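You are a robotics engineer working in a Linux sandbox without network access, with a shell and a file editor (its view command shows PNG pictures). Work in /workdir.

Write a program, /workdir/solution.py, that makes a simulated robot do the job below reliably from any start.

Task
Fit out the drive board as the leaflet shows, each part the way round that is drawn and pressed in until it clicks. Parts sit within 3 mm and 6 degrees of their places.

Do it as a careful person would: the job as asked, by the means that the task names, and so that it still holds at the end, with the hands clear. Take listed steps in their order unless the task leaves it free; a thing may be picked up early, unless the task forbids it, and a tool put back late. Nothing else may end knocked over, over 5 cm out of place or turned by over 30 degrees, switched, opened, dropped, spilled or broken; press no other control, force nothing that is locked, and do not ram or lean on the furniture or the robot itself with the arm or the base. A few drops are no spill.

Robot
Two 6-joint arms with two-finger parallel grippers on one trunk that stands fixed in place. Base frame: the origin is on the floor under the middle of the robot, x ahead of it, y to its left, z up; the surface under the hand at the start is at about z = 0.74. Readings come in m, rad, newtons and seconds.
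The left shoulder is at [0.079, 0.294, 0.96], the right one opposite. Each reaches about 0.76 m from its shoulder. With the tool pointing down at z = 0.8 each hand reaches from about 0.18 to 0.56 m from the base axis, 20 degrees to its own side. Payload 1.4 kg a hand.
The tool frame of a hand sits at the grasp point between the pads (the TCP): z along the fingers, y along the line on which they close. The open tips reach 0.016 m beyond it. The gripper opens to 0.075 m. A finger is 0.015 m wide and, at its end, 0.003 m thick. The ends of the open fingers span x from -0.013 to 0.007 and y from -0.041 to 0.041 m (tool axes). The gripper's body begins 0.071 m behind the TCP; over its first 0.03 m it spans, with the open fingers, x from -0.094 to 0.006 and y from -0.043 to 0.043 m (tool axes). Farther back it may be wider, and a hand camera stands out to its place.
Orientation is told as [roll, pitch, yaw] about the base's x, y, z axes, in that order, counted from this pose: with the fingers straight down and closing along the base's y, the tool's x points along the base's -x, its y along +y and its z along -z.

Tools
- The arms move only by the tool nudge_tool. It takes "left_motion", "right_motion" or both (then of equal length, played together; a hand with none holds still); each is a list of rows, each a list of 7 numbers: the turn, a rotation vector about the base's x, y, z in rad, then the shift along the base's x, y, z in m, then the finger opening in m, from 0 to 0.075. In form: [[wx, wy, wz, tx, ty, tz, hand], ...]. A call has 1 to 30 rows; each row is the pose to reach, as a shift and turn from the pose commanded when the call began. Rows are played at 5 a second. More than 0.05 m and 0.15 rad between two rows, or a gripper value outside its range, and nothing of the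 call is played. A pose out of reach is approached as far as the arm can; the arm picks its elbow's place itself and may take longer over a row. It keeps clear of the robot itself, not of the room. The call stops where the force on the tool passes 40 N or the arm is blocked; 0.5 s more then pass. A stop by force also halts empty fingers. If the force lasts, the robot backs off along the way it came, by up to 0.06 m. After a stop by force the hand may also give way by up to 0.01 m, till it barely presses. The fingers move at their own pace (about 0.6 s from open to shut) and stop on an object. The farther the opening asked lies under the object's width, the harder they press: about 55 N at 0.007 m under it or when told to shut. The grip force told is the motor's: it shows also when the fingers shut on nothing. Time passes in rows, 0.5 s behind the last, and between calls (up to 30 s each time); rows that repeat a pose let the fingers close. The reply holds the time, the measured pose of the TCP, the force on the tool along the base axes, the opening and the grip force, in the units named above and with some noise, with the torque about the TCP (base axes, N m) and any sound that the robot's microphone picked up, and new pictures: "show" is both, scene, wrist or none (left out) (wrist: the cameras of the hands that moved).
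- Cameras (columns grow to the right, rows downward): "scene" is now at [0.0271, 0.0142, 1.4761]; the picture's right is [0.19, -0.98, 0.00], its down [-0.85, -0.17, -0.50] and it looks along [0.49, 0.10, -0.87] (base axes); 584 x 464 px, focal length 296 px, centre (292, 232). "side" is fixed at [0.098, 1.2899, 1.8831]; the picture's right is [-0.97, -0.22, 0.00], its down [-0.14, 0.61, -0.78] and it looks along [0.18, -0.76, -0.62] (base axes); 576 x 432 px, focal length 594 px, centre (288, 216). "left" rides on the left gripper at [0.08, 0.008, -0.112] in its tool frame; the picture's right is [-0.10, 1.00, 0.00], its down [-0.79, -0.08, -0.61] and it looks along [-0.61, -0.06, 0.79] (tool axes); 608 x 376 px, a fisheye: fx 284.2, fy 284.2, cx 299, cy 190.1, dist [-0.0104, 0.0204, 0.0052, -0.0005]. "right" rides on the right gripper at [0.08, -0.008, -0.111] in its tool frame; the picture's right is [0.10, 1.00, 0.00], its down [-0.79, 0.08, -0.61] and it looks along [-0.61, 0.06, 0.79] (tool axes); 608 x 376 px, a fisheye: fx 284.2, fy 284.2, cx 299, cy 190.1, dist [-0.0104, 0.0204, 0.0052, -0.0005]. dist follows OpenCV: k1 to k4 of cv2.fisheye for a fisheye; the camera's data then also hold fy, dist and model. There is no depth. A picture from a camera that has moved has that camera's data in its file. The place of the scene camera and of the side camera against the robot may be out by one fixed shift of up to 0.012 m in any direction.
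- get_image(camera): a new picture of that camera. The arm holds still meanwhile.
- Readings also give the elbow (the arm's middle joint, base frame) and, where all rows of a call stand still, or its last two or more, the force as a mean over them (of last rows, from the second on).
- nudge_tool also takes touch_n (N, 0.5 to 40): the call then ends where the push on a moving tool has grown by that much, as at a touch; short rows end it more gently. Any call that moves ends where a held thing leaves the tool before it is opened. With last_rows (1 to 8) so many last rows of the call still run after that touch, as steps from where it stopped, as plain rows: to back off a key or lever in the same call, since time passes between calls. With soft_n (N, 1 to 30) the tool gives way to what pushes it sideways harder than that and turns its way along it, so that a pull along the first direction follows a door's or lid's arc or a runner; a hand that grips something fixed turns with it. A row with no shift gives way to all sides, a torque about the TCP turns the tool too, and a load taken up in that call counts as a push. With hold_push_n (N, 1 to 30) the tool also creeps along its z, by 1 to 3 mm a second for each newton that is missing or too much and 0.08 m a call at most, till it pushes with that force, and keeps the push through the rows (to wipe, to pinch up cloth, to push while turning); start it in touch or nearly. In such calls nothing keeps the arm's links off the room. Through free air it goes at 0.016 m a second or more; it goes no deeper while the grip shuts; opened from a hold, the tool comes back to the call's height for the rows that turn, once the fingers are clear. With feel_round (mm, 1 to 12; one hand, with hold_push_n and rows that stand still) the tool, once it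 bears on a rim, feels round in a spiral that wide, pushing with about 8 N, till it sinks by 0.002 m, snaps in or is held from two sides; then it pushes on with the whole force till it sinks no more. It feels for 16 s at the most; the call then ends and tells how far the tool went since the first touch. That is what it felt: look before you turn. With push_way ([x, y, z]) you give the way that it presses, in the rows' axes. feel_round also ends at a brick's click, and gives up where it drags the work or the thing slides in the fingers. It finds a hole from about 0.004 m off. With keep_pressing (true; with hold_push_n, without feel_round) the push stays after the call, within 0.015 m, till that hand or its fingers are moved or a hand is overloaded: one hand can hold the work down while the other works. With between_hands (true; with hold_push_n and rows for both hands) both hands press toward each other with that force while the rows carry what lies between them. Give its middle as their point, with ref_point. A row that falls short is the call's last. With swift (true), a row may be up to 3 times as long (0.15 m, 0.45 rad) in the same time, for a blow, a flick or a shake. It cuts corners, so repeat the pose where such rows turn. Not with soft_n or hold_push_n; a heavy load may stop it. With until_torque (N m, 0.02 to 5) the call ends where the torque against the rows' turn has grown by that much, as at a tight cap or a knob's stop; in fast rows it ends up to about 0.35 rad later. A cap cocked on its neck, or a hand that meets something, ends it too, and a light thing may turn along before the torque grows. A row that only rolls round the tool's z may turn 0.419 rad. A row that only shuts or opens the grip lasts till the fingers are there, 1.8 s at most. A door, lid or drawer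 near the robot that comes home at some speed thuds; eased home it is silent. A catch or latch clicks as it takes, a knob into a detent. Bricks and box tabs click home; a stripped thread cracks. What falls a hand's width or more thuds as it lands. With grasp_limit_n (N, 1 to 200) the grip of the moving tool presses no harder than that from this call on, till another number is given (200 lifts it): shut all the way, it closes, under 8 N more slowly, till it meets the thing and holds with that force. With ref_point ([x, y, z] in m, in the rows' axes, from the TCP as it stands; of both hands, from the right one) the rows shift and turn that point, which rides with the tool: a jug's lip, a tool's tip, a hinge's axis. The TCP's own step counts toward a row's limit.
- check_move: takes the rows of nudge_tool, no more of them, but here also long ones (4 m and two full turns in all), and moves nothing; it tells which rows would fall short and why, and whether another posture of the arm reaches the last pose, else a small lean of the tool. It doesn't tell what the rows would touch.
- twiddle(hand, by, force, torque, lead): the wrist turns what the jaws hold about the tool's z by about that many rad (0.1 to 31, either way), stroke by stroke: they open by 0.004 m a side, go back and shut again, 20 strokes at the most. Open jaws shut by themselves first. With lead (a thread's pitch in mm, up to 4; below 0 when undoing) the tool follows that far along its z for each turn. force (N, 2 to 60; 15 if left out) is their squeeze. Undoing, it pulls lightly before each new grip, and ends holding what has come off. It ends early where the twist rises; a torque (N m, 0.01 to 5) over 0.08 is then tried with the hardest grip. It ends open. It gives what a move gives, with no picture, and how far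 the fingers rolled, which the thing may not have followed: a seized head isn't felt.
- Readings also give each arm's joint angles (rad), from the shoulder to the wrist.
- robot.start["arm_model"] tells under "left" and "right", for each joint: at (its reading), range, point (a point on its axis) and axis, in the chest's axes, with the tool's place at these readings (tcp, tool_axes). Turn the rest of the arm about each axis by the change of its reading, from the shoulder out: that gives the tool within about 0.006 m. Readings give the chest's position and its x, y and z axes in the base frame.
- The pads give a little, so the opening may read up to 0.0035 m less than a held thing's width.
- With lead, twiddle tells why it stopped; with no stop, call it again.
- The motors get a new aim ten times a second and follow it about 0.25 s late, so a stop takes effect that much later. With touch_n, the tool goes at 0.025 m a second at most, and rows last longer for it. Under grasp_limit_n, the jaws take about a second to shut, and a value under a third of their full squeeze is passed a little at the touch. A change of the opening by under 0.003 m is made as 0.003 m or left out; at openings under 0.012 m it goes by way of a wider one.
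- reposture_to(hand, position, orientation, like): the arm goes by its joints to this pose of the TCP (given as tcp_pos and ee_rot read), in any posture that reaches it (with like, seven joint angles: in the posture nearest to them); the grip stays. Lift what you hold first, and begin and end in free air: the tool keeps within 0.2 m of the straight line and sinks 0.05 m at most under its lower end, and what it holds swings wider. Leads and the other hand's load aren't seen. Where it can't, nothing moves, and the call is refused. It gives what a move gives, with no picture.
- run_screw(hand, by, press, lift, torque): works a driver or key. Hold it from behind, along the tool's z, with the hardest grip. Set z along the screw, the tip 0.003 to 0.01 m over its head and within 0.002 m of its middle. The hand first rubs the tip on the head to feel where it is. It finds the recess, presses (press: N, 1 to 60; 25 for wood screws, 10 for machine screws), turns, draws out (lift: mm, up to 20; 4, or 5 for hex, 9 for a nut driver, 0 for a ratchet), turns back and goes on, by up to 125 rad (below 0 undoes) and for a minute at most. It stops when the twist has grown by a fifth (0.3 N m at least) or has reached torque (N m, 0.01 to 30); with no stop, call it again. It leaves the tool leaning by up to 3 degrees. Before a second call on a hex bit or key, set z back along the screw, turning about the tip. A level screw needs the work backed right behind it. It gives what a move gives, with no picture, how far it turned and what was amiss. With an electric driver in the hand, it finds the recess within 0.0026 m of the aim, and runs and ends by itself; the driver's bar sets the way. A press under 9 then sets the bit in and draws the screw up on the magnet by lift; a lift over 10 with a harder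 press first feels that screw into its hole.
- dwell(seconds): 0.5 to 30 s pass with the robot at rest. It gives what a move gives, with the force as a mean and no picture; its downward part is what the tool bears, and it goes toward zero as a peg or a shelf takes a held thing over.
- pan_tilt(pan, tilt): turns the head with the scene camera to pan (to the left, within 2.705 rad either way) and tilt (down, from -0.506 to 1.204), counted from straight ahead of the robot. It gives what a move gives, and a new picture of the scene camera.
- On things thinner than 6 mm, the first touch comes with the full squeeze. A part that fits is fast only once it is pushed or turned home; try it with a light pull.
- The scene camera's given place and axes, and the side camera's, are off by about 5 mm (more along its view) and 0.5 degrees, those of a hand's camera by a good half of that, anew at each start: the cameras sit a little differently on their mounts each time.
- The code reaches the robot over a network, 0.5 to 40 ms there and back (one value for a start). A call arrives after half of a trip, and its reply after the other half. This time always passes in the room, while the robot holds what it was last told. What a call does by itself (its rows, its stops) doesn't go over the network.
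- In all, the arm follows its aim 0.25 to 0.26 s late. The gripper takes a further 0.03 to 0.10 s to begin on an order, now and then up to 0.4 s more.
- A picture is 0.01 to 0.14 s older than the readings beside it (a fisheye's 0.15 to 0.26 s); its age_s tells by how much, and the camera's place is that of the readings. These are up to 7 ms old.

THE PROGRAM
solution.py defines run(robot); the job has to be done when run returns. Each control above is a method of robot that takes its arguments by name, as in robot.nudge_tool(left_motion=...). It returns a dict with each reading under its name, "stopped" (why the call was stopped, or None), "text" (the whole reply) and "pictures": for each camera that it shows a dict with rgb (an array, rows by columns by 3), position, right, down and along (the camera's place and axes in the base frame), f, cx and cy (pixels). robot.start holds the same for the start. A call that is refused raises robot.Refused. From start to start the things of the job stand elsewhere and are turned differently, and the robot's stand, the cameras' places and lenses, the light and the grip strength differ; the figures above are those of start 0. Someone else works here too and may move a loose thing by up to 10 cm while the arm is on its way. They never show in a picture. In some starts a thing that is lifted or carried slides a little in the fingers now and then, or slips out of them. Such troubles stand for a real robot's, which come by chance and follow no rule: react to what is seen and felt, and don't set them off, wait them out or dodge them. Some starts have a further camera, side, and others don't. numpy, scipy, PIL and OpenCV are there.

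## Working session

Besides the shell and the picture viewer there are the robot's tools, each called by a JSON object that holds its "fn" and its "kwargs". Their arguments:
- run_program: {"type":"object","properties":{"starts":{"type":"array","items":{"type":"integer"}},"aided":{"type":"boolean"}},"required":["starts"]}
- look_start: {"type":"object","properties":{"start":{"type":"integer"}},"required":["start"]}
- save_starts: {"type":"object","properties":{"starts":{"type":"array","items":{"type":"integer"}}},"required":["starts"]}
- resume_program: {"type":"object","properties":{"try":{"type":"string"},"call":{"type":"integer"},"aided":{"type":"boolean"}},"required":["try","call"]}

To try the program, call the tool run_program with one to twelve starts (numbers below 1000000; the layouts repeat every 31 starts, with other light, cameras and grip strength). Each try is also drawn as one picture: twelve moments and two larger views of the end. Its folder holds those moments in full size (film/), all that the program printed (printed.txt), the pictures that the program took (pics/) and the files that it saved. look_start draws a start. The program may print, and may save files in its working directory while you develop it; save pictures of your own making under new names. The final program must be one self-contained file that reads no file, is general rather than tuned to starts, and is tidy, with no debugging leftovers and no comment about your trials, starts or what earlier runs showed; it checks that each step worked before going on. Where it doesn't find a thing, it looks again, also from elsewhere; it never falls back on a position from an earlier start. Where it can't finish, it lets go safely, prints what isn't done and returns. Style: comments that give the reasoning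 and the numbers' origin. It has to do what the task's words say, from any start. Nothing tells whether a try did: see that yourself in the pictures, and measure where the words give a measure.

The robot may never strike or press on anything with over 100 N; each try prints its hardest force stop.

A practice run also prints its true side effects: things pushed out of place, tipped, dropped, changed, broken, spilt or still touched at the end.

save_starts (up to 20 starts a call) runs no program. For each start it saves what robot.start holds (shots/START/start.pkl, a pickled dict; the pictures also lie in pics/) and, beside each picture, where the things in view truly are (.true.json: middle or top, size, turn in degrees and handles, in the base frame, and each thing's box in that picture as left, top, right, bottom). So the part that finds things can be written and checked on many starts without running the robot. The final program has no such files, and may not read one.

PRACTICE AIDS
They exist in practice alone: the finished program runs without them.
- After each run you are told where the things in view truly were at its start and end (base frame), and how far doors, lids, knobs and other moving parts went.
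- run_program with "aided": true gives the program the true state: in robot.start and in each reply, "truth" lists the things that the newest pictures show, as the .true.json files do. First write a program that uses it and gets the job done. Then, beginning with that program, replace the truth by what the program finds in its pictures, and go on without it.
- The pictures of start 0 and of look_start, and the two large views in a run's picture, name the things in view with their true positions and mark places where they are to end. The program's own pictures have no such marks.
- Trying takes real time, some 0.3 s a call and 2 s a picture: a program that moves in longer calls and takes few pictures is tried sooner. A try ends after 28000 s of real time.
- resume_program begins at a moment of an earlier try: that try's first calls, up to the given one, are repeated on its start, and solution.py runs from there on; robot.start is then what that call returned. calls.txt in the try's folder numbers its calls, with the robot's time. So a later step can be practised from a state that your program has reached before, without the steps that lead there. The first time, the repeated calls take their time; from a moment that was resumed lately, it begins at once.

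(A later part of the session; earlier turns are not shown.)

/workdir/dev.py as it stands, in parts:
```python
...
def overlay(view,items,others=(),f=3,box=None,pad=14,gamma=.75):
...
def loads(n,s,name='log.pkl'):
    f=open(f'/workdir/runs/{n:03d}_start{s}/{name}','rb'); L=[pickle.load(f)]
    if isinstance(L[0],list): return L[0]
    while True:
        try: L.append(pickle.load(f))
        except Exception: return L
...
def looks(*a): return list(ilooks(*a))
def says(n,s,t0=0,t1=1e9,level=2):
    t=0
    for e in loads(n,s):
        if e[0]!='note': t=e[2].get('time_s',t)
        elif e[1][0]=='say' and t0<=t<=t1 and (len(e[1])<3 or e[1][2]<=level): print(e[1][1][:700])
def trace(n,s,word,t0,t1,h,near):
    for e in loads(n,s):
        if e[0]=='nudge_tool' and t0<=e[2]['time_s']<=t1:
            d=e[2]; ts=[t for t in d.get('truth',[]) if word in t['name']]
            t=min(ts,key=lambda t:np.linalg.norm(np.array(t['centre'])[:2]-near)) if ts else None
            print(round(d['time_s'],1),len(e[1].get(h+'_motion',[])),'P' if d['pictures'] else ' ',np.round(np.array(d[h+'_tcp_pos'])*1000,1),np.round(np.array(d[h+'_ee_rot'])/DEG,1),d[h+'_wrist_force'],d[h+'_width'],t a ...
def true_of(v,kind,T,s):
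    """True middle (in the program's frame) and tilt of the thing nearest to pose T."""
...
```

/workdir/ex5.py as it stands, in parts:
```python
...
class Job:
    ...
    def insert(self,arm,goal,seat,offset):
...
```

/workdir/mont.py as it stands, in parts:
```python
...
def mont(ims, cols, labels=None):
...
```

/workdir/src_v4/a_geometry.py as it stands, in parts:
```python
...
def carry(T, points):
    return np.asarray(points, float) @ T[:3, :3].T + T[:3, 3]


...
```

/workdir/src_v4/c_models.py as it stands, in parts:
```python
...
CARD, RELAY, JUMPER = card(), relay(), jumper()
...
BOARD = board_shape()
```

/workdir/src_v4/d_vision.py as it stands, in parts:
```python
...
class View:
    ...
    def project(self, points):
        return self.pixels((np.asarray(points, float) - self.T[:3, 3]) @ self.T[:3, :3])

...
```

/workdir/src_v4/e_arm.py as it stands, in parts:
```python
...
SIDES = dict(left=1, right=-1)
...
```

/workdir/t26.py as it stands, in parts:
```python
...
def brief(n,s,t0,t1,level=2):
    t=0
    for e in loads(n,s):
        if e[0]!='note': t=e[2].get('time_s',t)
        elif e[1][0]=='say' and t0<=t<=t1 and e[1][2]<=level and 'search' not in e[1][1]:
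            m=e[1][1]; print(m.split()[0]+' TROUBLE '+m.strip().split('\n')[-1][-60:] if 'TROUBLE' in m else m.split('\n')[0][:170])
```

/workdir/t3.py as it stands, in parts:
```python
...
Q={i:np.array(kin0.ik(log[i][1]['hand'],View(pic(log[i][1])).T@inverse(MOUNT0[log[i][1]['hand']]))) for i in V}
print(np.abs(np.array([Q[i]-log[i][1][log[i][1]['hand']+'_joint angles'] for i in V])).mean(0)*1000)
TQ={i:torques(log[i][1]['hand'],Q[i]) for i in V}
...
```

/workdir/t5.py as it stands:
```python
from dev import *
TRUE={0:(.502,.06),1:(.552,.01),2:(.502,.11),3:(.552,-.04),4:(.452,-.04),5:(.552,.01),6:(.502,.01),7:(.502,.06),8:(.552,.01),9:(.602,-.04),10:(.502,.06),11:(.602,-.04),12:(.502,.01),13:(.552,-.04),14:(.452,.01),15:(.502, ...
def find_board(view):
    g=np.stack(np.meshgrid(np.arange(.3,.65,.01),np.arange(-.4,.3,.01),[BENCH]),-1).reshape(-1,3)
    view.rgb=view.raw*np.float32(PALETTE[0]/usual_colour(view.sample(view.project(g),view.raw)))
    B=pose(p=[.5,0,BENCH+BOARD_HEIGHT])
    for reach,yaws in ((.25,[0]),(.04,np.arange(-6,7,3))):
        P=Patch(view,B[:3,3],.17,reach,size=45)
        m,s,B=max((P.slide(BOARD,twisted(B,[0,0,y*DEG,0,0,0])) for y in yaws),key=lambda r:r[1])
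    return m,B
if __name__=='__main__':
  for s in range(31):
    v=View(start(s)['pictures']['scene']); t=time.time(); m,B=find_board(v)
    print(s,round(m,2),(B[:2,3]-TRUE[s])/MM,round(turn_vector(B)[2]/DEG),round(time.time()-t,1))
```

```bash
cd /workdir && cat rec.py dbg.py dev.py t24.py t26.py; cat fk.sh; ls runs; ls
```

```text
import pickle,time
LOG=[]; STREAM=open('log.pkl','wb'); TIME_CAP=[1700]
class Cut(BaseException): pass
def keep(e):
    pickle.dump(e,STREAM); STREAM.flush()
    LOG.append(e if e[0]=='note' else (e[0],None,{k:v for k,v in e[2].items() if k not in('pictures','truth')}))
def note(*a): keep(('note',a))
class Recorder:
    def __init__(s,r): s.r=r; s.Refused=r.Refused; s.start=r.start; keep(('start',{},r.start))
    def __getattr__(s,n):
        f=getattr(s.r,n)
        def g(**k):
            d=f(**k); d['cpu']=time.process_time(); keep((n,k,d))
            if d['time_s']>TIME_CAP[0]: raise Cut()
            return d
        return g
def dump(): STREAM.close()
import traceback
U=np.array([DEG]*3+[MM]*3)
np.set_printoptions(precision=1,suppress=True,linewidth=220)
VERB=[0]
def say(level,*a):
    if level<=VERB[0]: print(*a)
    note('say',' '.join(map(str,a)),level)
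def desc(t): return f"lean {np.arccos(np.clip(-t[2,2],-1,1))/DEG:.0f} az {np.arctan2(t[1,2],t[0,2])/DEG:.0f} close {np.round(t[:3,1],1)} at {np.round(t[:3,3]*1000)}"
def wrap(cls,name):
    def deco(f):
        old=getattr(cls,name); setattr(cls,name,lambda *a,**k:f(old,*a,**k))
    return deco
def now(s): return f"t{s.arms[0].reply['time_s']:.0f}"
def logview(s,arm,view,tag=''):
    note('look',tag,arm.name,view.T,arm.mount,view.rgb.mean((0,1))/view.raw.mean((0,1)),arm.load and (arm.load.kind.name,arm.load_pose),s.bench.board,[(t.kind.name,t.T) for t in s.bench.things],arm.other.T,arm.other.load and (arm.other.load.kind.name,arm.other.load_pose),view.at)
@wrap(Arm,'picture')
def _(old,arm):
    v=old(arm); v.at=len(LOG)-1; v.arm=arm
    while LOG[v.at][0]=='note': v.at-=1
    return v
@wrap(Job,'survey')
def _(old,s):
    rv=Bench.review
    def first(b):
        for v in b.views: logview(s,v.arm,v,'survey')
        Bench.review=rv
        if not globals().get('NO_REVIEW'): rv(b)
    Bench.review=first; old(s)
@wrap(Bench,'search')
def _(old,b,kind,hints):
    r=old(b,kind,hints); n=b.lacks(kind); say(2,'  search',kind.name,n,[round(float(a),2) for a,*_ in r],[np.round(carry(T,kind.middle)*1000) for a,T,_ in r[:n]]); return r
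@wrap(Job,'look')
def _(old,s,arm):
    T0=arm.T; view=old(s,arm); logview(s,arm,view)
    say(3,f"  {now(s)} look {arm.name[0]} cam {twist_between(T0,arm.T)/U if view.placed else None}"); return view
@wrap(Job,'find_load')
def _(old,s,arm,slips=()):
    watched=True; H0=arm.hold; r=old(s,arm,slips); note('held',arm.name,watched,arm.load.kind.name,arm.T,H0,arm.hold,r)
    say(2 if arm.hold is not H0 else 3,f"  {now(s)} held{'2' if watched else '1'} {twist_between(arm.T@inverse(H0),arm.load_pose)/U} {r:.2f} w{arm.opening*1000:.1f}"); return r
@wrap(Job,'refit')
def _(old,s,arm,thing):
    T=thing.T; sc=old(s,arm,thing); say(2,f'  {now(s)} refit {twist_between(T,thing.T)/U} {sc:.2f} local {arm.local/U}'); note('part',thing.kind.name,thing.T); return sc
@wrap(Job,'grasp')
def _(old,s,arm,thing,T,number,span):
    try: old(s,arm,thing,T,number,span)
    finally: say(1,f"{now(s)} grasp {arm.name} {desc(arm.T)} w {span*1000:.1f}/{arm.opening*1000:.1f}")
@wrap(Job,'take')
def _(old,s,thing,pick,aside): say(1,f"{now(s)} take {thing.kind.name} {pick.arm.name} cost {pick.cost:.1f} {'aside' if aside else ''} at {np.round(thing.middle*1000)}"); old(s,thing,pick,aside)
@wrap(Job,'set_down')
def _(old,s,arm,T): say(1,f"{now(s)} stage {desc(T@arm.hold)}"); old(s,arm,T)
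@wrap(Job,'hand_over')
def _(old,s,arm,*a): say(1,f"{now(s)} pass"); old(s,arm,*a)
@wrap(Job,'slide')
def _(old,s,thing,k): say(0,f"{now(s)} slide {thing.kind.name} at {np.round(thing.middle[:2]*1000)} {k.arm.name} F{k.force} {desc(pose(k.axes,k.way[0]))} by {np.round(k.shift[:2]*1000)}"); old(s,thing,k)
@wrap(Job,'seek')
def _(old,s,kinds): say(0,f"{now(s)} seek {[k.name for k in kinds]}"); old(s,kinds)
@wrap(Job,'post_watcher')
def _(old,s,arm,T):
    r=old(s,arm,T); say(1 if r else 0,f"  watcher {r} eye {np.round(((arm.other.T@arm.other.mount)-T)[:3,3]*1000)} {desc(arm.other.T)}"); return r
@wrap(Job,'plug')
def _(old,s,arm,seat,goal):
    s.goal=goal; say(1,f"{now(s)} plug {seat.name} {arm.name} {desc(goal@arm.hold)}"); old(s,arm,seat,goal)
@wrap(Job,'line_up')
def _(old,s,arm,goal,*a):
    n=len(LOG); r=old(s,arm,goal,*a); say(1,f"  lined {twist_between(goal,arm.load_pose)/U} looks {sum(e[0]=='note' and e[1][0]=='look' for e in LOG[n:])}"); return r
@wrap(Job,'let_go')
def _(old,s,arm,T):
    say(2,f"  let go at {twist_between(T,arm.load_pose)/U}")
    return old(s,arm,T)
@wrap(Job,'recover')
def _(old,s):
    say(1,f"{now(s)} TROUBLE {traceback.format_exc()[-200:]}"); old(s)
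@wrap(Arm,'press')
def _(old,arm,home,point,forces):
    n=len(LOG); H=arm.reading_for(home); z0=twist_between(H,arm.reading)/U; old(arm,home,point,forces); txt=f'  press {arm.clicked} from {z0}'
    for e in LOG[n:]:
        if e[0]=='nudge_tool':
            d=e[2]; T=pose(Rotation.from_euler("xyz",d[arm.name+"_ee_rot"]).as_matrix()@DOWN,d[arm.name+'_tcp_pos'])
            txt+=f"\n     {twist_between(H,T)/U} F{np.array(d[arm.name+'_wrist_force'])} {d.get('heard') or ''} {d['stopped'] or ''}"
    say(2,txt)
    if not arm.clicked: say(0,f"t{arm.reply['time_s']:.0f} no click {arm.load.kind.name}")
@wrap(Arm,'play')
def _(old,arm,*a,**k):
    old(arm,*a,**k); d=arm.reply
    if 'out of reach' in d['text']: say(0 if 'meet' in d['text'] else 1,f"  !! t{d['time_s']:.0f} {arm.name} {d['text'][d['text'].index('out of reach')+44:][:60]}")
    if d['stopped'] or (d.get('heard') and 'snap' not in str(d['heard'])): say(0,f"  !! t{d['time_s']:.0f} {arm.name} {str(d['stopped'])[:90]} heard {d.get('heard')}")
real_run=run
def run(robot):
    try: real_run(Recorder(robot))
    except Cut: print('CUT')
    except Exception: print(traceback.format_exc()[-900:])
    finally: dump(); print(f'cpu {time.process_time():.0f}')
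import os
os.environ['OMP_NUM_THREADS']=os.environ['OPENBLAS_NUM_THREADS']='1'
import glob,pickle,time,sys
for _f in sorted(glob.glob('/workdir/src/*.py')): exec(compile(open(_f).read(),_f,'exec'))
from mont import mont
from truths import truth
np.set_printoptions(precision=2,suppress=True,linewidth=200)
def load(n,name='log.pkl'): return pickle.load(open(glob.glob(f'/workdir/runs/{n:03d}_*/{name}')[0],'rb'))
def pic(d): return list(d['pictures'].values())[0]
def overlay(view,items,others=(),f=3,box=None,pad=14,gamma=.75):
    im=(255*(np.clip(view.rgb,0,255)/255)**gamma).astype(np.uint8)[...,::-1]
    Es=[Edges(view,s,T,others,2) for s,T in items]
    if box is None:
        uv=np.vstack([view.project(carry(T,s.corners)) for s,T in items]); box=(*(uv.min(0)-pad),*(uv.max(0)+pad))
    x0,y0,x1,y1=[int(v) for v in np.clip(box,0,[im.shape[1]-8,im.shape[0]-8,im.shape[1],im.shape[0]])]
    x1=max(x1,x0+8); y1=max(y1,y0+8)
    if f>20: f=f/max(x1-x0,y1-y0)
    im=cv2.resize(np.ascontiguousarray(im[y0:y1,x0:x1]),None,fx=f,fy=f,interpolation=cv2.INTER_CUBIC)
    for E,(s,T) in zip(Es,items):
        if not len(E.uv): continue
        w=E.match(T,1.)[1]
        for u,a in zip(E.uv,w):
            q=((u-[x0,y0]+.5)*f-.5)
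            cv2.circle(im,(int(q[0]*8),int(q[1]*8)),8,(255,255,0) if a>.3 else (255,0,255),-1,cv2.LINE_AA,3)
    return im
R0=np.diag([-1.,1,-1])
def tool(d,h): return pose(Rotation.from_euler('xyz',d[h+'_ee_rot']).as_matrix()@R0,d[h+'_tcp_pos'])
def start(s): return pickle.load(open(f'/workdir/shots/{s}/start.pkl','rb'))
MOUNT0={'left':pose(Rotation.from_matrix([[-0.0975, -0.7867, -0.6096], [0.9952, -0.077, -0.0599], [0.0002, -0.6125, 0.7905]]).as_matrix(),[.0801,.00785,-.1111]),'right':pose(Rotation.from_matrix([[0.0974, -0.7868, -0.6095], [0.9952, 0.0771, 0.0595], [0.0002, -0.6124, 0.7905]]).as_matrix(),[.0801,-.00785,-.1107])}
def mount_of(ds,h):
    vs=[View(d['pictures'][h],MOUNT0[h]) for d in ds]
    f=fit_edges(vs,both_fingers(.075),np.eye(4),stiffness(.05,3),(),(12,6,3))
    return inverse(f.T)@MOUNT0[h]
def hview(d,h,M,T=None):
    v=View(d['pictures'][h],T); v.hand=seen_hand(inverse(M),d[h+'_width']); return v
@functools.lru_cache(1)
def loads(n,s,name='log.pkl'):
    f=open(f'/workdir/runs/{n:03d}_start{s}/{name}','rb'); L=[pickle.load(f)]
    if isinstance(L[0],list): return L[0]
    while True:
        try: L.append(pickle.load(f))
        except Exception: return L
KINDS={k.name:k for k in (TRAY,HOLDER,CARD,RED,PURPLE,BLUE,GREEN,YELLOW,JUMPER,RELAY,STAND)}
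U=np.array([DEG]*3+[MM]*3)
def ilooks(n,s,t0=0,t1=1e9,want=None):
    L=loads(n,s)
    for i,e in enumerate(L):
        if e[0]=='note' and e[1][0]=='look':
            _,tag,h,T,M,gain,held,B,*more=e[1]; d=L[more[3]][2] if len(more)>3 else next(x for x in L[i::-1] if x[0]!='note')[2]
            if not t0<=d['time_s']<=t1 or (want and not want(i,e[1])): continue
            v=View(d['pictures'][h],T,gain); v.hand=seen_hand(inverse(M),d[h+'_width']); v.tag,v.h,v.held,v.B,v.d,v.M,v.i=tag,h,held,B,d,M,i
            v.t=d['time_s']
            if more:
                v.things=[(KINDS[n],T) for n,T in more[0]]; v.scene=[(BOARD,B)]+[(k.shape,T) for k,T in v.things]; v.other,v.other_held=more[1:3]; v.hand+=[(sh,inverse(v.T)@P) for sh,P in whole_hand(v.other,d[('left' if h=='right' else 'right')+'_width'])]
            yield v
def looks(*a): return list(ilooks(*a))
def says(n,s,t0=0,t1=1e9,level=2):
    t=0
    for e in loads(n,s):
        if e[0]!='note': t=e[2].get('time_s',t)
        elif e[1][0]=='say' and t0<=t<=t1 and (len(e[1])<3 or e[1][2]<=level): print(e[1][1][:700])
def trace(n,s,word,t0,t1,h,near):
    for e in loads(n,s):
        if e[0]=='nudge_tool' and t0<=e[2]['time_s']<=t1:
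            d=e[2]; ts=[t for t in d.get('truth',[]) if word in t['name']]
            t=min(ts,key=lambda t:np.linalg.norm(np.array(t['centre'])[:2]-near)) if ts else None
            print(round(d['time_s'],1),len(e[1].get(h+'_motion',[])),'P' if d['pictures'] else ' ',np.round(np.array(d[h+'_tcp_pos'])*1000,1),np.round(np.array(d[h+'_ee_rot'])/DEG,1),d[h+'_wrist_force'],d[h+'_width'],t and (t['centre'],t['yaw'],t['tilt']),d.get('heard') or '')
def true_of(v,kind,T,s):
    """True middle (in the program's frame) and tilt of the thing nearest to pose T."""
    from t5 import TRUE
    Bt=pose(p=(*TRUE[s%31],.768)); F=v.B@inverse(Bt); c=carry(T,kind.middle)
    ts=[t for t in v.d.get('truth',[]) if t['name'].split()[-1]==kind.name.split()[-1]]
    if not ts: return None
    t=min(ts,key=lambda t:np.linalg.norm(carry(F,t['centre'])-c))
    return carry(F,t['centre']),t['tilt'],t['yaw']
from fake import *
def setup(layout):
    rb=FakeRobot(layout); job=Job(rb); b=job.bench; b.board=rb.B; b.things=[Thing(t.kind,t.T) for t in rb.things]
    b.ground=Relief([(ROBOT,np.eye(4)),(NEIGHBOURS,b.board),(rb.leaf,b.board)])
    for e in rb.err.values(): e.values=Errors.USUAL.copy()
    return rb,job,b
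def put(rb,arm,T):
    rb.read[arm.name]=rb.cmd[arm.name]=arm.errors.reading_for(T); arm.take(rb.reply()); arm.aim=arm.reading
def desc(t): return f"lean {np.arccos(np.clip(-t[2,2],-1,1))/DEG:.0f} az {np.arctan2(t[1,2],t[0,2])/DEG:.0f} close {np.round(t[:3,1],1)} at {np.round(t[:3,3]*1000)}"
if __name__=='__main__':
  import __main__
  for layout in map(int,sys.argv[1:]):
    rb,job,b=setup(layout); rng=np.random.default_rng(0); rb.nudge_tool=lambda **k: rb.reply()
    for seat in SEATS:
        thing=next(t for t in b.loose() if t.kind is seat.kind); b.take(thing); plan=job.plan(thing); H=plan.holds
        ks=np.argwhere(plan.seated<plan.seated.min()+1.2); txt=''
        for k,n in ks[rng.permutation(len(ks))[:4]]:
            arm=job.arms[k]; arm.load,arm.hold,arm.width,arm.meant=thing,H.T[n],H.width[n],n; rb.w[arm.name]=arm.width; rb.w[arm.other.name]=.075
            _,goal=plan.seat_pose(arm); mouth=shifted(goal,EZ*seat.depth)
            put(rb,arm,shifted(mouth,.025*EZ)@arm.hold); put(rb,arm.other,parking(arm.other.side))
            res=[]; ov,ot=viewpoint,travel
            def vp(*a):
                res.append('novp'); r=ov(*a); res[-1]=r; return r
            g=Job.post_watcher.__globals__; g['viewpoint']=vp; Arm.follow=lambda *a,**k:None
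            r=job.post_watcher(arm,mouth); g['viewpoint']=ov
            if r:
                eye=((res[0]@arm.other.mount)-mouth)[:3,3]; own=((mouth@arm.hold@arm.mount)-mouth)[:3,3]
                txt+=f" ok d{np.linalg.norm(eye)*1000:.0f} a{np.arccos(unit(eye)@unit(own))/DEG:.0f} e{np.arcsin(unit(eye)[2])/DEG:.0f} |"
            else: txt+=f" {'NOVP' if isinstance(res[0],str) else 'NOWAY'} {arm.name} {desc(arm.T)} |"
            arm.load=None
        print(seat.name,txt,flush=True)
        thing.T,thing.seat=b.board@seat.T,seat; b.things.append(thing)
from dev import *
from t5 import TRUE
def heldtrace(n,s,t0,t1):
    for v in looks(n,s,t0,t1):
        if t0<=v.t<=t1:
            h=v.held or v.other_held
            if not h: continue
            k=KINDS[h[0]]; tr=true_of(v,k,h[1],s); c=carry(h[1],k.middle)
            if tr: print(f"{v.t:.0f} {v.h[0]}{'*' if v.held else ' '} true in board {np.round((carry(inverse(v.B),tr[0]))/MM,0)} yaw {tr[2]} tilt {tr[1]} est-true {np.round((c-tr[0])/MM,1)} esttilt {np.arccos(min(1,h[1][2,2]))/DEG:.0f}")
def crops(n,s,times,size=300,r=.04):
    vs=looks(n,s,min(times)-5,max(times)+5); out=[]
    for t in times:
        v=min(vs,key=lambda v:abs(v.t-t)); h=v.held or v.other_held; k=KINDS[h[0]]; p=carry(h[1],k.middle); uv=v.project(p); q=r*284/np.linalg.norm(v.T[:3,3]-p)
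        im=overlay(v,[(k.shape,h[1])],v.scene,size,(*(uv-q),*(uv+q))); cv2.putText(im,f'{v.t:.0f}{v.h[0]}',(3,14),0,.5,(0,255,255)); out.append(im)
    return out
if __name__=='__main__':
    a=sys.argv[1:]; heldtrace(*map(int,a))

def brief(n,s,t0,t1,level=2):
    t=0
    for e in loads(n,s):
        if e[0]!='note': t=e[2].get('time_s',t)
        elif e[1][0]=='say' and t0<=t<=t1 and e[1][2]<=level and 'search' not in e[1][1]:
            m=e[1][1]; print(m.split()[0]+' TROUBLE '+m.strip().split('\n')[-1][-60:] if 'TROUBLE' in m else m.split('\n')[0][:170])
#!/bin/sh
# fk.sh "layout opts" "layout opts"
cd /workdir; cat src/*.py rec.py dbg.py | sed 's/^VERB=\[0\]/VERB=[1]/' > /tmp/fakesol.py
i=0; for a in "$@"; do i=$((i+1)); echo "$a"; done | xargs -P2 -I{} sh -c 'timeout 1500 python3 -u fake.py {} > "/tmp/f_$(echo {} | tr -d " =.").txt" 2>&1'
for a in "$@"; do echo "== $a"; grep -E "FAKE|Trying|Giving|Not done|Error|slide|seek|no click|watcher False|aside|stage|File" "/tmp/f_$(echo $a | tr -d " =.").txt" | cut -c1-150 | head -${N:-22}; done
003_start5
004_start17
005_start17
006_start17
007_start17
008_start0
008_start11
008_start14
008_start2
008_start21
008_start9
009_start17
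010_start17
010_start4
011_start14
011_start17
011_start20
011_start4
012_start11
012_start12
012_start14
012_start15
012_start16
012_start19
012_start2
012_start21
012_start25
012_start27
012_start5
012_start9
013_start11
013_start14
013_start17
013_start20
013_start4
013_start9
014_start1
014_start11
014_start13
014_start16
014_start20
014_start22
014_start25
014_start27
014_start3
014_start5
014_start8
014_start9
015_start3
015_start9
__pycache__
board.pkl
board2.pkl
build.sh
dbg.py
dev.py
ep
ex1.py
ex2.py
ex3.py
ex4.py
ex5.py
ex6.py
ex7.py
ex8.py
ex9.py
fake.py
fitboard.py
fitfing.py
fitparts.py
fk.sh
kin0.py
lg.py
mont.py
pics
rec.py
runs
sfm.pkl
sfm.py
shots
solution.py
src
src_v1
src_v2
src_v3
src_v4
start0
sweep.py
t.py
t1.py
t10.py
t11.py
t12.py
t13.py
t14.py
t15.py
t16.py
t17.py
t18.py
t19.py
t2.py
t20.py
t21.py
t22.py
t23.py
t24.py
t25.py
t26.py
t27.py
t28.py
t29.py
t3.py
t30.py
t31.py
t32.py
t33.py
t34.py
t35.py
t36.py
t37.py
t38.py
t39.py
t4.py
t40.py
t41.py
t42.py
t43.py
t44.py
t45.py
t46.py
t47.py
t48.py
t49.py
t5.py
t50.py
t51.py
t52.py
t53.py
t54.py
t55.py
t6.py
t7.py
t8.py
t9.py
truths.py
v
```

```bash
cd /workdir && ls runs/014_start9 runs/014_start16 runs/014_start13 | head -40; python3 - <<'E'
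from t26 import *
import io,contextlib
for s in (9,16):
    f=io.StringIO()
    with contextlib.redirect_stdout(f): brief(14,s,0,2000,1)
    L=f.getvalue().split('\n')
    show=set()
    for i,l in enumerate(L):
        if 'TROUBLE' in l: show|={i-2,i-1,i}
    print('==',s)
    for i in sorted(show): print(L[i][:150])
E
```

```text
runs/014_start13:
calls.txt
film
film.png
pics
printed.txt
solution.py

runs/014_start16:
calls.txt
film
film.png
log.pkl
pics
printed.txt
solution.py

runs/014_start9:
calls.txt
film
film.png
log.pkl
pics
printed.txt
solution.py
== 9
t95 seek ['green fuse']
t106 slide yellow fuse at [744. 180.] left F5 lean 60 az -30 close [0.6 0.2 0.7] at [744. 185. 750.] by [-40.  40.]
t126 TROUBLE <run_path>.Trouble: the yellow fuse isn't where it was
t278 take yellow fuse left cost 12.7 aside at [699. 201. 745.]
t308 grasp left lean 48 az -26 close [0.5 0.9 0. ] at [697. 200. 761.] w 45.0/59.5
t308 TROUBLE >.Trouble: the left hand didn't get the yellow fuse as meant
t361 stage lean 48 az -58 close [0.9 0.5 0. ] at [ 402. -212.  760.]
  !! t364 left stopped in row 4 (left hand): the held thing left the tool; the commanded pose is now the  heard None
t364 TROUBLE h>.Trouble: the yellow fuse has slipped out of the left hand
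t450 take yellow fuse left cost 11.5 aside at [708. 208. 746.]
t479 grasp left lean 47 az -30 close [ 0.5  0.9 -0. ] at [703. 210. 759.] w 42.0/55.7
t479 TROUBLE >.Trouble: the left hand didn't get the yellow fuse as meant
t1107 take yellow fuse left cost 12.6  at [715. 211. 746.]
t1136 grasp left lean 48 az -18 close [ 0.3  1.  -0. ] at [710. 211. 764.] w 42.0/55.6
t1136 TROUBLE >.Trouble: the left hand didn't get the yellow fuse as meant
t1149 take yellow fuse left cost 10.9  at [716. 216. 746.]
t1176 grasp left lean 47 az -17 close [ 0.3  1.  -0. ] at [709. 218. 758.] w 34.0/47.7
t1176 TROUBLE >.Trouble: the left hand didn't get the yellow fuse as meant
t1188 take yellow fuse left cost 11.0  at [720. 225. 746.]
t1210 grasp left lean 47 az -15 close [ 0.2  1.  -0. ] at [714. 226. 760.] w 34.0/47.7
t1210 TROUBLE >.Trouble: the left hand didn't get the yellow fuse as meant
t1224 take yellow fuse left cost 11.9  at [723. 232. 746.]
t1246 grasp left lean 48 az -15 close [ 0.2  1.  -0. ] at [718. 233. 762.] w 34.0/47.7
t1246 TROUBLE >.Trouble: the left hand didn't get the yellow fuse as meant
  lined [-0.2  0.2  0.2  0.1  0.5 -0.2] looks 6
t1460 no click yellow fuse
t1462 TROUBLE <run_path>.Trouble: the yellow fuse didn't click in
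== 16
  lined [ 0.1 -0.  -0.   0.2  0.6 -0.2] looks 6
t851 take relay right cost 10.4  at [675.  -4. 754.]
t866 TROUBLE <run_path>.Trouble: the right arm fell short of its way
t866 slide relay at [674.   1.] right F5 lean 38 az 16 close [0.8 0.2 0.6] at [676.   3. 767.] by [ 10. -39.]
t876 TROUBLE <run_path>.Trouble: the right arm fell short of its way
  !! t1094 right an: row 3 (row 3: joint 4 at its end (1 is at the shoulder);
  !! t1094 right an: row 2 (row 2: joint 4 at its end (1 is at the shoulder);
t1094 TROUBLE <run_path>.Trouble: the right arm fell short of its way
t1095 pass
  !! t1096 right an: row 1 (row 1: joint 4 at its end (1 is at the shoulder);
t1096 TROUBLE <run_path>.Trouble: the right arm fell short of its way
t1097 pass
  !! t1100 right an: row 2 (row 2: joint 4 at its end (1 is at the shoulder);
t1100 TROUBLE <run_path>.Trouble: the right arm fell short of its way
  !! t1147 right an: row 1 (row 1: joint 6 at its end (1 is at the shoulder);
t1149 grasp right lean 81 az 105 close [ 0.4 -0.  -0.9] at [ 307. -101.  855.] w 14.0/25.0
t1151 TROUBLE .Trouble: the right hand didn't get the loop jumper as meant
```

```bash
cd /workdir && python3 - <<'E'
from t26 import *
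for t0,t1 in ((298,309),(1168,1177),(1238,1247)):
    trace(14,9,'yellow',t0,t1,'left',np.array([.7,.2])); print()
says(14,9,1149,1177)
E
```

```text
299.3 12   [709.1 186.3 799.2] [  8.6 -46.9 -34.6] [11.0, -1.8, -0.8] 0.0587 None 
300.0 1 P [708.9 187.  798.6] [  8.6 -46.8 -34.6] [2.2, -0.7, 0.0] 0.0587 None 
301.1 2   [712.4 186.9 771.7] [  7.4 -46.7 -33.8] [-9.7, 0.3, 2.1] 0.0587 None 
301.8 1 P [712.5 187.1 771.9] [  7.4 -46.8 -33.8] [0.1, 0.1, 1.2] 0.0587 None 
302.9 2   [711.7 186.4 757.1] [  7.  -46.8 -33.5] [-7.9, 0.7, 1.8] 0.0587 None 
303.6 1   [713.9 187.1 757.4] [  7.2 -47.1 -33.6] [-10.6, 1.6, 3.0] 0.0587 None 
304.3 1   [712.9 186.9 756.5] [  7.1 -47.  -33.6] [14.8, -1.3, -3.9] 0.0587 None 
305.0 1   [712.5 186.2 756.1] [  7.  -46.9 -33.6] [5.2, -1.0, -1.0] 0.0587 None 
306.5 3   [714.9 184.8 761.3] [  7.1 -47.4 -33.5] [-6.8, 0.3, 1.8] 0.0204 None 
307.8 3   [713.8 184.7 759.7] [  7.2 -47.2 -33.7] [0.5, 1.7, 1.2] 0.0595 None 
308.8 1   [712.4 185.7 785.3] [  6.8 -47.  -33.2] [14.4, -1.9, -2.2] 0.0595 None 

1168.3 13   [723.9 202.2 802.3] [  4.5 -47.4 -22. ] [-8.5, 1.0, 2.2] 0.0476 None 
1169.1 1   [725.3 201.1 800.8] [  2.5 -47.5 -18.8] [11.1, -1.4, -1.7] 0.0476 None 
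1169.8 1 P [725.1 201.3 799.9] [  2.5 -47.4 -18.9] [3.6, -0.5, 0.0] 0.0476 None 
1170.9 2   [725.9 203.5 771.9] [  3.1 -47.1 -18.8] [-15.1, 1.3, 3.5] 0.0476 None 
1171.7 1 P [726.4 203.  772.7] [  3.1 -47.2 -18.8] [-6.8, 0.9, 1.0] 0.0476 None 
1172.9 2   [726.  201.8 758.4] [  3.  -46.8 -18.4] [-8.4, 1.1, 2.0] 0.0476 None 
1174.2 3   [726.5 203.2 758.3] [  2.9 -46.8 -18.2] [-5.5, 1.3, 1.1] 0.0207 None 
1175.5 3   [725.4 202.6 756.4] [  2.8 -46.8 -18.2] [6.7, -1.7, -1.7] 0.0477 None 
1176.5 1   [725.1 202.6 786.6] [  2.8 -46.7 -18.2] [-10.3, 1.7, -0.1] 0.0477 None 

1239.2 3   [732.4 219.7 769.8] [  2.7 -47.3 -15.4] [6.5, -1.3, -1.3] 0.0477 None 
1240.0 1 P [732.7 219.4 770.1] [  2.7 -47.4 -15.4] [-2.7, 0.3, -0.2] 0.0477 None 
1241.0 2   [733.  217.8 759.1] [  2.5 -46.9 -15.6] [11.6, -1.3, -4.1] 0.0477 None 
1242.0 1   [734.2 216.5 759.7] [  2.4 -47.1 -16.2] [-9.9, 1.6, 3.1] 0.0477 None 
1242.8 1   [733.  216.5 757.5] [  2.4 -46.9 -16.2] [12.4, -0.4, -4.0] 0.0477 None 
1243.5 1   [732.6 217.4 757.1] [  2.5 -47.1 -16.2] [6.1, 0.1, -1.6] 0.0477 None 
1244.9 3   [734.9 216.8 760.6] [  2.7 -47.9 -16.4] [6.3, -0.3, 0.3] 0.0209 None 
1246.2 3   [734.1 217.3 760.6] [  2.5 -47.5 -16.2] [-4.3, 1.0, 2.1] 0.0477 None 

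  t1170 refit [ 0.4  0.4  0.5 -0.4  0.4 -1.1] 0.84 local [-0.1 -0.   0.1 -0.6 -0.7  0.5]
  t1172 refit [-0.1  0.2  1.   0.2 -0.7 -0.1] 0.53 local [ 0.1  0.   0.1 -0.5 -1.3  0.9]
t1176 grasp left lean 47 az -17 close [ 0.3  1.  -0. ] at [709. 218. 758.] w 34.0/47.7
t1176 TROUBLE ^^^
  File "solution.py", line 1922, in grasp
    raise Trouble(f"the {arm.name} hand didn't get the {thing.kind.name} as meant")
<run_path>.Trouble: the left hand didn't get the yellow fuse as meant

t1176 seek ['yellow fuse']
```

```bash
cd /workdir && python3 - <<'E'
from t26 import *
L=loads(14,16)
for t0,t1 in ((856,867),(870,877),(1088,1101),(1140,1152)):
    for e in L:
        if e[0]=='nudge_tool' and t0<=e[2]['time_s']<=t1:
            d=e[2]; h='right'; rows=e[1].get(h+'_motion',[])
            if rows: print(round(d['time_s'],1),len(rows),np.round(np.array(rows[-1][:6])/U,0),np.round(np.array(d[h+'_tcp_pos'])*1000),d[h+'_wrist_force'],d[h+'_width'],np.round(d[h+'_joint angles'],2),d['stopped'],d['text'][d['text'].find('out of reach'):][:0])
    print()
E
```

```text
859.3 1 [-0.  0. -0.  0.  0. 14.] [506. -89. 882.] [-1.6, -0.2, -1.9] 0.0748 [ 0.25  0.67  0.    1.44  0.69  0.75 -1.24] None 
861.6 9 [  7.  -1. -39. 172.  97. -56.] [679.   8. 828.] [-11.6, -5.1, 2.0] 0.0498 [ 0.39  1.31  0.    0.62  0.28  1.18 -0.36] None 
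862.3 1 [0. 0. 0. 0. 0. 0.] [679.   8. 828.] [-6.6, -2.5, 0.5] 0.0498 [ 0.39  1.31  0.    0.62  0.28  1.18 -0.37] None 
863.9 3 [  0.  -0.  -0.   1.   1. -32.] [679.  10. 795.] [-13.4, -4.9, 2.0] 0.0498 [ 0.39  1.36  0.    0.65  0.19  1.18 -0.36] None 
864.6 1 [0. 0. 0. 0. 0. 0.] [680.  10. 798.] [-5.9, -2.9, 1.6] 0.0498 [ 0.39  1.36  0.    0.64  0.19  1.18 -0.36] None 
866.4 5 [ -1.   0.   6.  -2.   4. -15.] [689.  22. 804.] [-6.2, -2.3, 6.5] 0.0498 [ 0.39  1.47  0.    0.43  0.26  1.1  -0.43] None 

876.4 2 [-0.  0. -0. -9. -5. 60.] [661.   8. 833.] [13.6, 5.5, -2.3] 0.0498 [ 0.39  1.27  0.    0.65  0.36  1.1  -0.43] None 

1088.1 8 [  4.  38. -13.   2.  57. -52.] [ 309. -145.  859.] [0.2, 0.2, 2.3] 0.0246 [-0.06  0.97  0.    2.01  1.44  0.39  1.32] None 
1089.6 1 [0. 0. 0. 0. 0. 0.] [ 309. -145.  859.] [-0.9, -0.7, 1.2] 0.0246 [-0.06  0.97  0.    2.01  1.44  0.39  1.32] None 
1092.3 1 [0. 0. 0. 0. 0. 0.] [ 309. -145.  859.] [-0.4, 0.3, 1.2] 0.0246 [-0.06  0.97  0.    2.01  1.44  0.39  1.32] None 
1093.5 10 [ 17.  -1.   8.  -9.  43. -11.] [ 306. -137.  853.] [-2.1, 0.2, 0.5] 0.0246 [-0.03  1.05  0.    1.97  1.49  0.36  1.18] None 
1094.4 5 [ -0.  -2.  -0.  21. -67.   0.] [ 309. -148.  852.] [-0.8, 1.6, -2.7] 0.0246 [-0.07  1.05  0.    1.96  1.49  0.41  1.18] None 
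1096.5 15 [ -19.  -77.   40.  -15. -178.   81.] [ 302. -151.  870.] [-0.5, -0.4, -4.8] 0.0246 [-0.08  0.96  0.    2.02  1.49  0.42  1.19] None 
1100.4 15 [ -20.  -73.   40.  -35. -179.   65.] [ 262. -172.  906.] [1.7, 0.1, -3.7] 0.0246 [-0.19  0.77  0.    2.23  1.5   0.52  1.17] None 

1140.8 3 [ 0. -0. -0. -4. 29.  0.] [ 293. -100.  856.] [0.2, -1.4, -1.6] 0.0246 [0.12 0.69 0.   2.33 0.71 0.22 2.05] None 
1141.5 1 [ 0. -0. -0. -2. 15.  0.] [292. -98. 856.] [0.8, -1.9, -1.3] 0.0246 [0.13 0.68 0.   2.33 0.69 0.22 2.07] None 
1142.2 1 [ 0. -0. -0. -1. 14. -0.] [293. -98. 857.] [-0.6, 0.6, 2.1] 0.0246 [0.13 0.69 0.   2.33 0.7  0.22 2.07] None 
1143.0 1 [-0. -0. -0. -2. 13. -0.] [293. -96. 857.] [0.5, -1.5, -0.4] 0.0246 [0.14 0.69 0.   2.32 0.71 0.22 2.06] None 
1143.7 1 [0. 0. 0. 0. 0. 0.] [293. -96. 857.] [-1.1, 0.7, 0.4] 0.0246 [0.14 0.69 0.   2.32 0.71 0.22 2.06] None 
1144.7 2 [-0. -0. -1. -3. 18. -1.] [293. -96. 856.] [-2.6, 1.3, 2.0] 0.0246 [0.14 0.7  0.   2.31 0.71 0.21 2.05] None 
1145.4 1 [-0. -0. -1. -2. 12.  0.] [292. -95. 856.] [1.8, -0.7, -1.6] 0.0246 [0.14 0.7  0.   2.32 0.7  0.21 2.06] None 
1146.1 1 [-0. -0. -1. -1. 12. -0.] [292. -95. 856.] [0.8, -1.3, -1.5] 0.0246 [0.14 0.7  0.   2.32 0.7  0.21 2.06] None 
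1146.8 1 [-0. -0. -1. -1. 12. -0.] [292. -94. 856.] [-0.6, -0.8, 0.4] 0.0246 [0.14 0.7  0.   2.32 0.69 0.21 2.07] None 
1148.1 3 [0. 0. 0. 0. 0. 0.] [292. -93. 856.] [-0.3, -1.6, -1.8] 0.0 [0.15 0.7  0.   2.32 0.69 0.21 2.07] None 
1149.4 3 [0. 0. 0. 0. 0. 0.] [293. -94. 856.] [-0.1, -0.3, -0.2] 0.025 [0.14 0.7  0.   2.31 0.7  0.21 2.07] None 
1150.9 5 [ -0.  -0.   0.  19. -66.  11.] [ 312. -159.  868.] [-1.7, 1.5, 2.9] 0.025 [-0.12  0.84  0.    2.1   1.32  0.42  1.49] None 
```

```bash
cd /workdir && cat > t56.py <<'E'
from t26 import *
import io,contextlib
def troubles(n,s,ctx=2):
    f=io.StringIO()
    with contextlib.redirect_stdout(f): brief(n,s,0,2000,1)
    L=f.getvalue().split('\n'); show=set()
    for i,l in enumerate(L):
        if 'TROUBLE' in l: show|=set(range(i-ctx,i+1))
    print('==',s)
    for i in sorted(show): print(L[i][:150].replace('<run_path>.Trouble: ',''))
def calls(n,s,t0,t1):
    for e in loads(n,s):
        if e[0]=='nudge_tool' and t0<=e[2]['time_s']<=t1:
            d=e[2]
            for h in SIDES:
                rows=e[1].get(h+'_motion',[])
                if rows: print(round(d['time_s'],1),h[0],len(rows),np.round(np.array(rows[-1][:6])/U,0),np.round(np.array(d[h+'_tcp_pos'])*1000),d[h+'_wrist_force'],d[h+'_width'],np.round(np.delete(d[h+'_joint angles'],2),2),d['stopped'] or '',d.get('heard') or '')
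if __name__=='__main__':
    for s in sys.argv[2:]: troubles(int(sys.argv[1]),int(s))
E
python3 t56.py 14 27 8 25 2>&1 | cut -c1-140 | head -70
```

```text
== 27
  !! t595 left an: row 1 (row 1: the arm can't take that pose from this pos
  !! t597 left an: row 1 (row 1: the arm can't take that pose from this pos
t597 TROUBLE the left arm fell short of its way
  lined [ 0.1 -0.   0.1  0.3  0.3 -0. ] looks 5
t1241 take relay left cost 3.0  at [ 410. -160.  754.]
t1255 TROUBLE the relay isn't where it was
== 8

t48 take processor card right cost 4.7  at [ 611. -204.  775.]
t82 TROUBLE h>.Trouble: the processor card lies otherwise than it seemed
  !! t441 right an: row 1 (row 1: the arm can't take that pose from this pos
  !! t442 right an: row 1 (row 1: the arm can't take that pose from this pos
t445 TROUBLE the right arm fell short of its way
t752 grasp left lean 40 az -61 close [ 0.8  0.5 -0.1] at [627. 166. 758.] w 30.0/28.8
t753 stage lean 34 az -60 close [ 0.9  0.5 -0. ] at [ 306. -228.  759.]
t768 TROUBLE the yellow fuse isn't where it was
== 25

t46 slide loop jumper at [668. -14.] right F5 lean 38 az 5 close [0.6 0.6 0.5] at [669. -15. 754.] by [ -0. -72.]
t83 TROUBLE the right arm fell short of its way
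t298 seek ['loop jumper']
t316 slide loop jumper at [ 669. -118.] right F5 lean 52 az 47 close [-0.2  0.8  0.6] at [ 670. -119.  753.] by [ -6. -23.]
t330 TROUBLE the loop jumper isn't where it was
t370 seek ['loop jumper']
t380 slide loop jumper at [ 669. -118.] right F5 lean 52 az 47 close [-0.2  0.8  0.6] at [ 670. -119.  753.] by [ -6. -23.]
t394 TROUBLE the loop jumper isn't where it was
t394 seek ['loop jumper']
t412 slide loop jumper at [ 669. -118.] right F5 lean 52 az 47 close [-0.2  0.8  0.6] at [ 670. -119.  753.] by [ -6. -23.]
t428 TROUBLE the loop jumper isn't where it was
  lined [-0.3  0.2  0.2  0.1  0.4  0.5] looks 4
t887 take blue fuse right cost 3.3  at [ 387. -190.  745.]
t897 TROUBLE the blue fuse isn't where it was
t1152 grasp left lean 7 az 12 close [-0.2  1.  -0. ] at [374.  91. 759.] w 28.0/27.1
t1153 pass
t1156 TROUBLE there is no free way for the right arm
  lined [ 0.   0.1 -0.   0.1  0.4  1.6] looks 5
t1288 slide loop jumper at [ 669. -118.] right F5 lean 52 az 47 close [-0.2  0.8  0.6] at [ 670. -119.  753.] by [ -6. -23.]
t1302 TROUBLE the loop jumper isn't where it was
t1302 seek ['loop jumper']
t1320 slide loop jumper at [ 669. -118.] right F5 lean 52 az 47 close [-0.2  0.8  0.6] at [ 670. -119.  753.] by [ -6. -23.]
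t1332 TROUBLE the loop jumper isn't where it was
t1332 seek ['loop jumper']
t1350 TROUBLE the loop jumper is out of reach
t1350 TROUBLE the loop jumper is out of reach
t1350 TROUBLE the loop jumper is out of reach
t1350 TROUBLE the loop jumper is out of reach
t1350 TROUBLE the loop jumper is out of reach
t1350 TROUBLE the loop jumper is out of reach
t1350 TROUBLE the loop jumper is out of reach
t1350 TROUBLE the loop jumper is out of reach
```

```bash
cd /workdir && python3 - <<'E'
from t56 import *
brief(14,27,575,600,1); calls(14,27,588,602)
brief(14,8,425,446,1); calls(14,8,434,448)
E
python3 - <<'E'
import sys; sys.path.insert(0,'/workdir')
import os; os.chdir('/workdir')
from t56 import *
calls(14,25,72,85); calls(14,25,1148,1162)
out=[]
for v in looks(14,25,324,331)+looks(14,25,386,395):
    T=[T for k,T in v.things if k is JUMPER]
    if not T: continue
    print(v.t,v.h,np.round(carry(T[0],JUMPER.middle)*1000),true_of(v,JUMPER,T[0],25))
    im=overlay(v,[(JUMPER.shape,T[0])],[(BOARD,v.B)],1.,(0,0,608,376)); out.append(im)
    uv=v.project(carry(T[0],JUMPER.middle)); out.append(overlay(v,[(JUMPER.shape,T[0])],[(BOARD,v.B)],376,(*(uv-45),*(uv+45))))
cv2.imwrite('v/a.png',mont(out[:4],2) if 0 else np.vstack([np.hstack([cv2.resize(a,(608,376)),cv2.resize(b,(376,376))]) for a,b in zip(out[0::2],out[1::2])][:2]))
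E
```

```text
  !! t582 left an: row 2 (row 2: the arm can't take that pose from this pos
t582 no click red driver
  !! t585 left an: row 1 (row 1: the arm can't take that pose from this pos
  !! t586 left an: row 1 (row 1: the arm can't take that pose from this pos
  !! t586 left an: row 1 (row 1: the arm can't take that pose from this pos
  !! t587 left an: row 1 (row 1: the arm can't take that pose from this pos
  !! t589 left an: row 1 (row 1: the arm can't take that pose from this pos
  !! t590 left an: row 1 (row 1: the arm can't take that pose from this pos
  !! t590 left an: row 1 (row 1: the arm can't take that pose from this pos
  !! t591 left an: row 1 (row 1: the arm can't take that pose from this pos
  !! t593 left an: row 1 (row 1: the arm can't take that pose from this pos
  !! t594 left an: row 1 (row 1: the arm can't take that pose from this pos
  !! t595 left an: row 1 (row 1: the arm can't take that pose from this pos
  !! t595 left an: row 1 (row 1: the arm can't take that pose from this pos
  !! t597 left an: row 1 (row 1: the arm can't take that pose from this pos
t597 TROUBLE <run_path>.Trouble: the left arm fell short of its way
t598 stage lean 22 az -2 close [-0.  1. -0.] at [397. -27. 770.]
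588.9 l 2 [ 0.  2. -0.  8. -6.  6.] [572.  17. 807.] [-1.6, 1.6, -7.9] 0.019 [0.52 1.38 0.3  1.08 1.74 0.54]  
589.6 l 1 [ 0.  1. -0.  6. -5.  4.] [572.  17. 807.] [3.5, -1.4, -9.3] 0.019 [0.52 1.38 0.3  1.08 1.74 0.54]  
590.5 l 1 [ 0.  1.  0.  6. -4.  4.] [571.  16. 808.] [7.2, -4.3, -12.0] 0.019 [0.52 1.36 0.32 1.07 1.74 0.54]  
591.2 l 1 [ 0.  1.  0.  6. -4.  4.] [571.  16. 807.] [5.4, -2.0, -10.5] 0.019 [0.52 1.36 0.32 1.07 1.74 0.54]  
592.0 l 1 [0. 0. 0. 0. 0. 0.] [571.  16. 807.] [5.3, -3.0, -9.9] 0.019 [0.52 1.36 0.32 1.07 1.74 0.54]  
593.0 l 2 [ 0.  2. -0.  8. -6.  6.] [571.  16. 807.] [5.1, -2.9, -9.7] 0.019 [0.52 1.36 0.32 1.07 1.74 0.54]  
593.7 l 1 [ 0.  1. -0.  6. -4.  4.] [572.  17. 808.] [3.3, -1.6, -10.2] 0.019 [0.52 1.36 0.32 1.07 1.74 0.54]  
594.6 l 1 [ 0.  1. -0.  5. -5.  4.] [565.  20. 814.] [6.0, -3.3, -3.0] 0.019 [0.52 1.33 0.35 1.09 1.74 0.54]  
595.3 l 1 [-0.  0. -0. 10. -7. -0.] [558.  25. 811.] [2.0, -1.3, -1.5] 0.019 [0.52 1.34 0.35 1.13 1.74 0.54]  
596.1 l 1 [0. 0. 0. 0. 0. 0.] [558.  25. 811.] [2.0, 0.5, -1.5] 0.019 [0.52 1.34 0.35 1.13 1.74 0.54]  
597.1 l 3 [ -1.  -2.  -0.  23. -15.   1.] [557.  24. 812.] [-5.6, 2.7, 1.4] 0.019 [0.52 1.35 0.33 1.14 1.74 0.54]  
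598.1 l 2 [0. 0. 0. 0. 0. 0.] [557.  24. 812.] [-1.3, 0.6, -0.4] 0.019 [0.52 1.35 0.31 1.15 1.74 0.54]  
601.6 l 9 [  -1.   -2.    0. -165.  -58.  -20.] [394. -36. 791.] [-0.3, 0.0, 2.1] 0.019 [0.81 0.78 1.5  0.55 1.82 0.82]  
  !! t428 right stopped in row 3 (right hand): the force on the tool passed its limit at 42 N (the reading heard None
t428 no click purple driver
  !! t440 right an: row 2 (row 2: the arm can't take that pose from this pos
  !! t440 right an: row 1 (row 1: the arm can't take that pose from this pos
  !! t441 right an: row 1 (row 1: the arm can't take that pose from this pos
  !! t442 right an: row 1 (row 1: the arm can't take that pose from this pos
t445 TROUBLE <run_path>.Trouble: the right arm fell short of its way
t446 plug axis 5 right lean 31 az -6 close [ 0.1  1.  -0. ] at [555. -55. 801.]
435.9 r 3 [ 2. -3.  1.  9.  5. 12.] [569. -56. 805.] [-3.9, -2.2, -0.8] 0.0187 [0.48 1.16 0.74 0.87 1.8  0.47]  
436.6 r 1 [-0. -1.  0.  2.  0.  2.] [571. -55. 809.] [10.4, 6.1, -0.8] 0.0187 [0.48 1.14 0.76 0.85 1.81 0.47]  
437.4 r 1 [0. 0. 0. 0. 0. 0.] [571. -55. 808.] [0.5, -0.3, -0.3] 0.0187 [0.48 1.14 0.76 0.85 1.81 0.47]  
438.3 l 1 [0. 0. 0. 0. 0. 0.] [571. 124. 919.] [-1.9, -0.5, 0.0] 0.075 [ 0.23  0.65  1.33  0.71  0.99 -1.69]  
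439.5 r 5 [-1.  7. -1. 27. 10. -2.] [576. -54. 804.] [5.9, 3.6, -2.8] 0.0187 [0.48 1.36 0.34 1.11 1.8  0.47]  
440.2 r 1 [ 0.  3. -1. 16.  7.  2.] [575. -55. 803.] [6.4, 3.5, -2.5] 0.0187 [0.48 1.36 0.34 1.11 1.8  0.47]  
441.0 r 1 [ 0.  3. -1. 16.  7.  3.] [578. -52. 807.] [5.1, 2.2, -1.6] 0.0187 [0.48 1.35 0.34 1.1  1.8  0.47]  
441.7 r 1 [-0.  4. -1. 14.  5. -0.] [578. -52. 807.] [5.2, 3.2, -2.6] 0.0187 [0.48 1.35 0.34 1.1  1.8  0.47]  
442.4 r 1 [0. 0. 0. 0. 0. 0.] [578. -53. 806.] [6.0, 3.8, -2.4] 0.0187 [0.48 1.35 0.35 1.1  1.8  0.47]  
443.2 l 1 [0. 0. 0. 0. 0. 0.] [571. 124. 919.] [-1.8, -0.1, -0.8] 0.075 [ 0.23  0.65  1.33  0.71  0.99 -1.69]  
444.7 r 3 [ 0. -4. -0. -5. -3. -4.] [593. -45. 827.] [-9.0, -4.4, 16.8] 0.0187 [0.49 1.09 0.84 0.69 1.84 0.48]  
445.6 r 2 [0. 0. 0. 0. 0. 0.] [593. -47. 833.] [-8.1, -2.4, 24.4] 0.0187 [0.49 1.08 0.83 0.71 1.86 0.48]  
81.0 r 20 [  15.  -40.  -21.  407.  445. -182.] [677. -15. 820.] [8.4, 5.1, -0.2] 0.0 [0.41 1.27 0.67 0.47 1.74 1.34]  
81.7 r 1 [0. 0. 0. 0. 0. 0.] [676. -15. 819.] [1.2, 0.1, 0.3] 0.0 [0.41 1.27 0.67 0.47 1.74 1.34]  
83.2 r 4 [  0.   0.  -0.  11.  -2. -27.] [703. -10. 824.] [-6.1, -2.5, 15.9] 0.0 [0.4  1.39 0.47 0.46 1.72 1.34]  
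1148.7 l 2 [  1.   0.   0.   1.  -1. -28.] [390.  91. 772.] [-4.7, 3.9, 1.2] 0.0422 [0.52 0.75 1.64 0.71 1.64 0.76]  
1149.5 l 1 [0. 0. 0. 0. 0. 0.] [390.  91. 773.] [-3.0, 0.5, 0.9] 0.0422 [0.52 0.75 1.64 0.71 1.64 0.76]  
1150.7 l 2 [ -0.   0.  -0.  -1.  -0. -14.] [389.  90. 758.] [-1.0, 1.1, 2.2] 0.0422 [0.52 0.77 1.67 0.65 1.64 0.76]  
1152.1 l 3 [0. 0. 0. 0. 0. 0.] [389.  90. 758.] [2.7, -0.9, 0.9] 0.0271 [0.52 0.77 1.66 0.65 1.64 0.76]  
1153.4 l 4 [ 0.  0.  0.  0. -0. 36.] [390.  90. 792.] [4.6, -3.0, -3.0] 0.0271 [0.52 0.7  1.63 0.75 1.64 0.76]  
1155.6 l 7 [-31.  19.  28.  -9. -17.  60.] [380.  75. 851.] [0.4, -0.4, -0.3] 0.0271 [0.31 0.6  1.74 0.75 1.04 1.06]  
1156.5 l 2 [0. 0. 0. 0. 0. 0.] [380.  75. 851.] [2.3, -0.8, -1.3] 0.0271 [0.31 0.6  1.74 0.75 1.04 1.06]  
1158.0 l 4 [-16.   8.  15.  -0.  -1.  -1.] [380.  73. 849.] [4.0, -0.4, -2.5] 0.0271 [0.22 0.59 1.99 0.41 0.74 1.32]  
330.4 right [ 669. -118.  746.] (array([ 0.67, -0.12,  0.75]), 90, -54.0)
394.5 right [ 669. -118.  746.] (array([ 0.67, -0.12,  0.75]), 90, -54.0)
```

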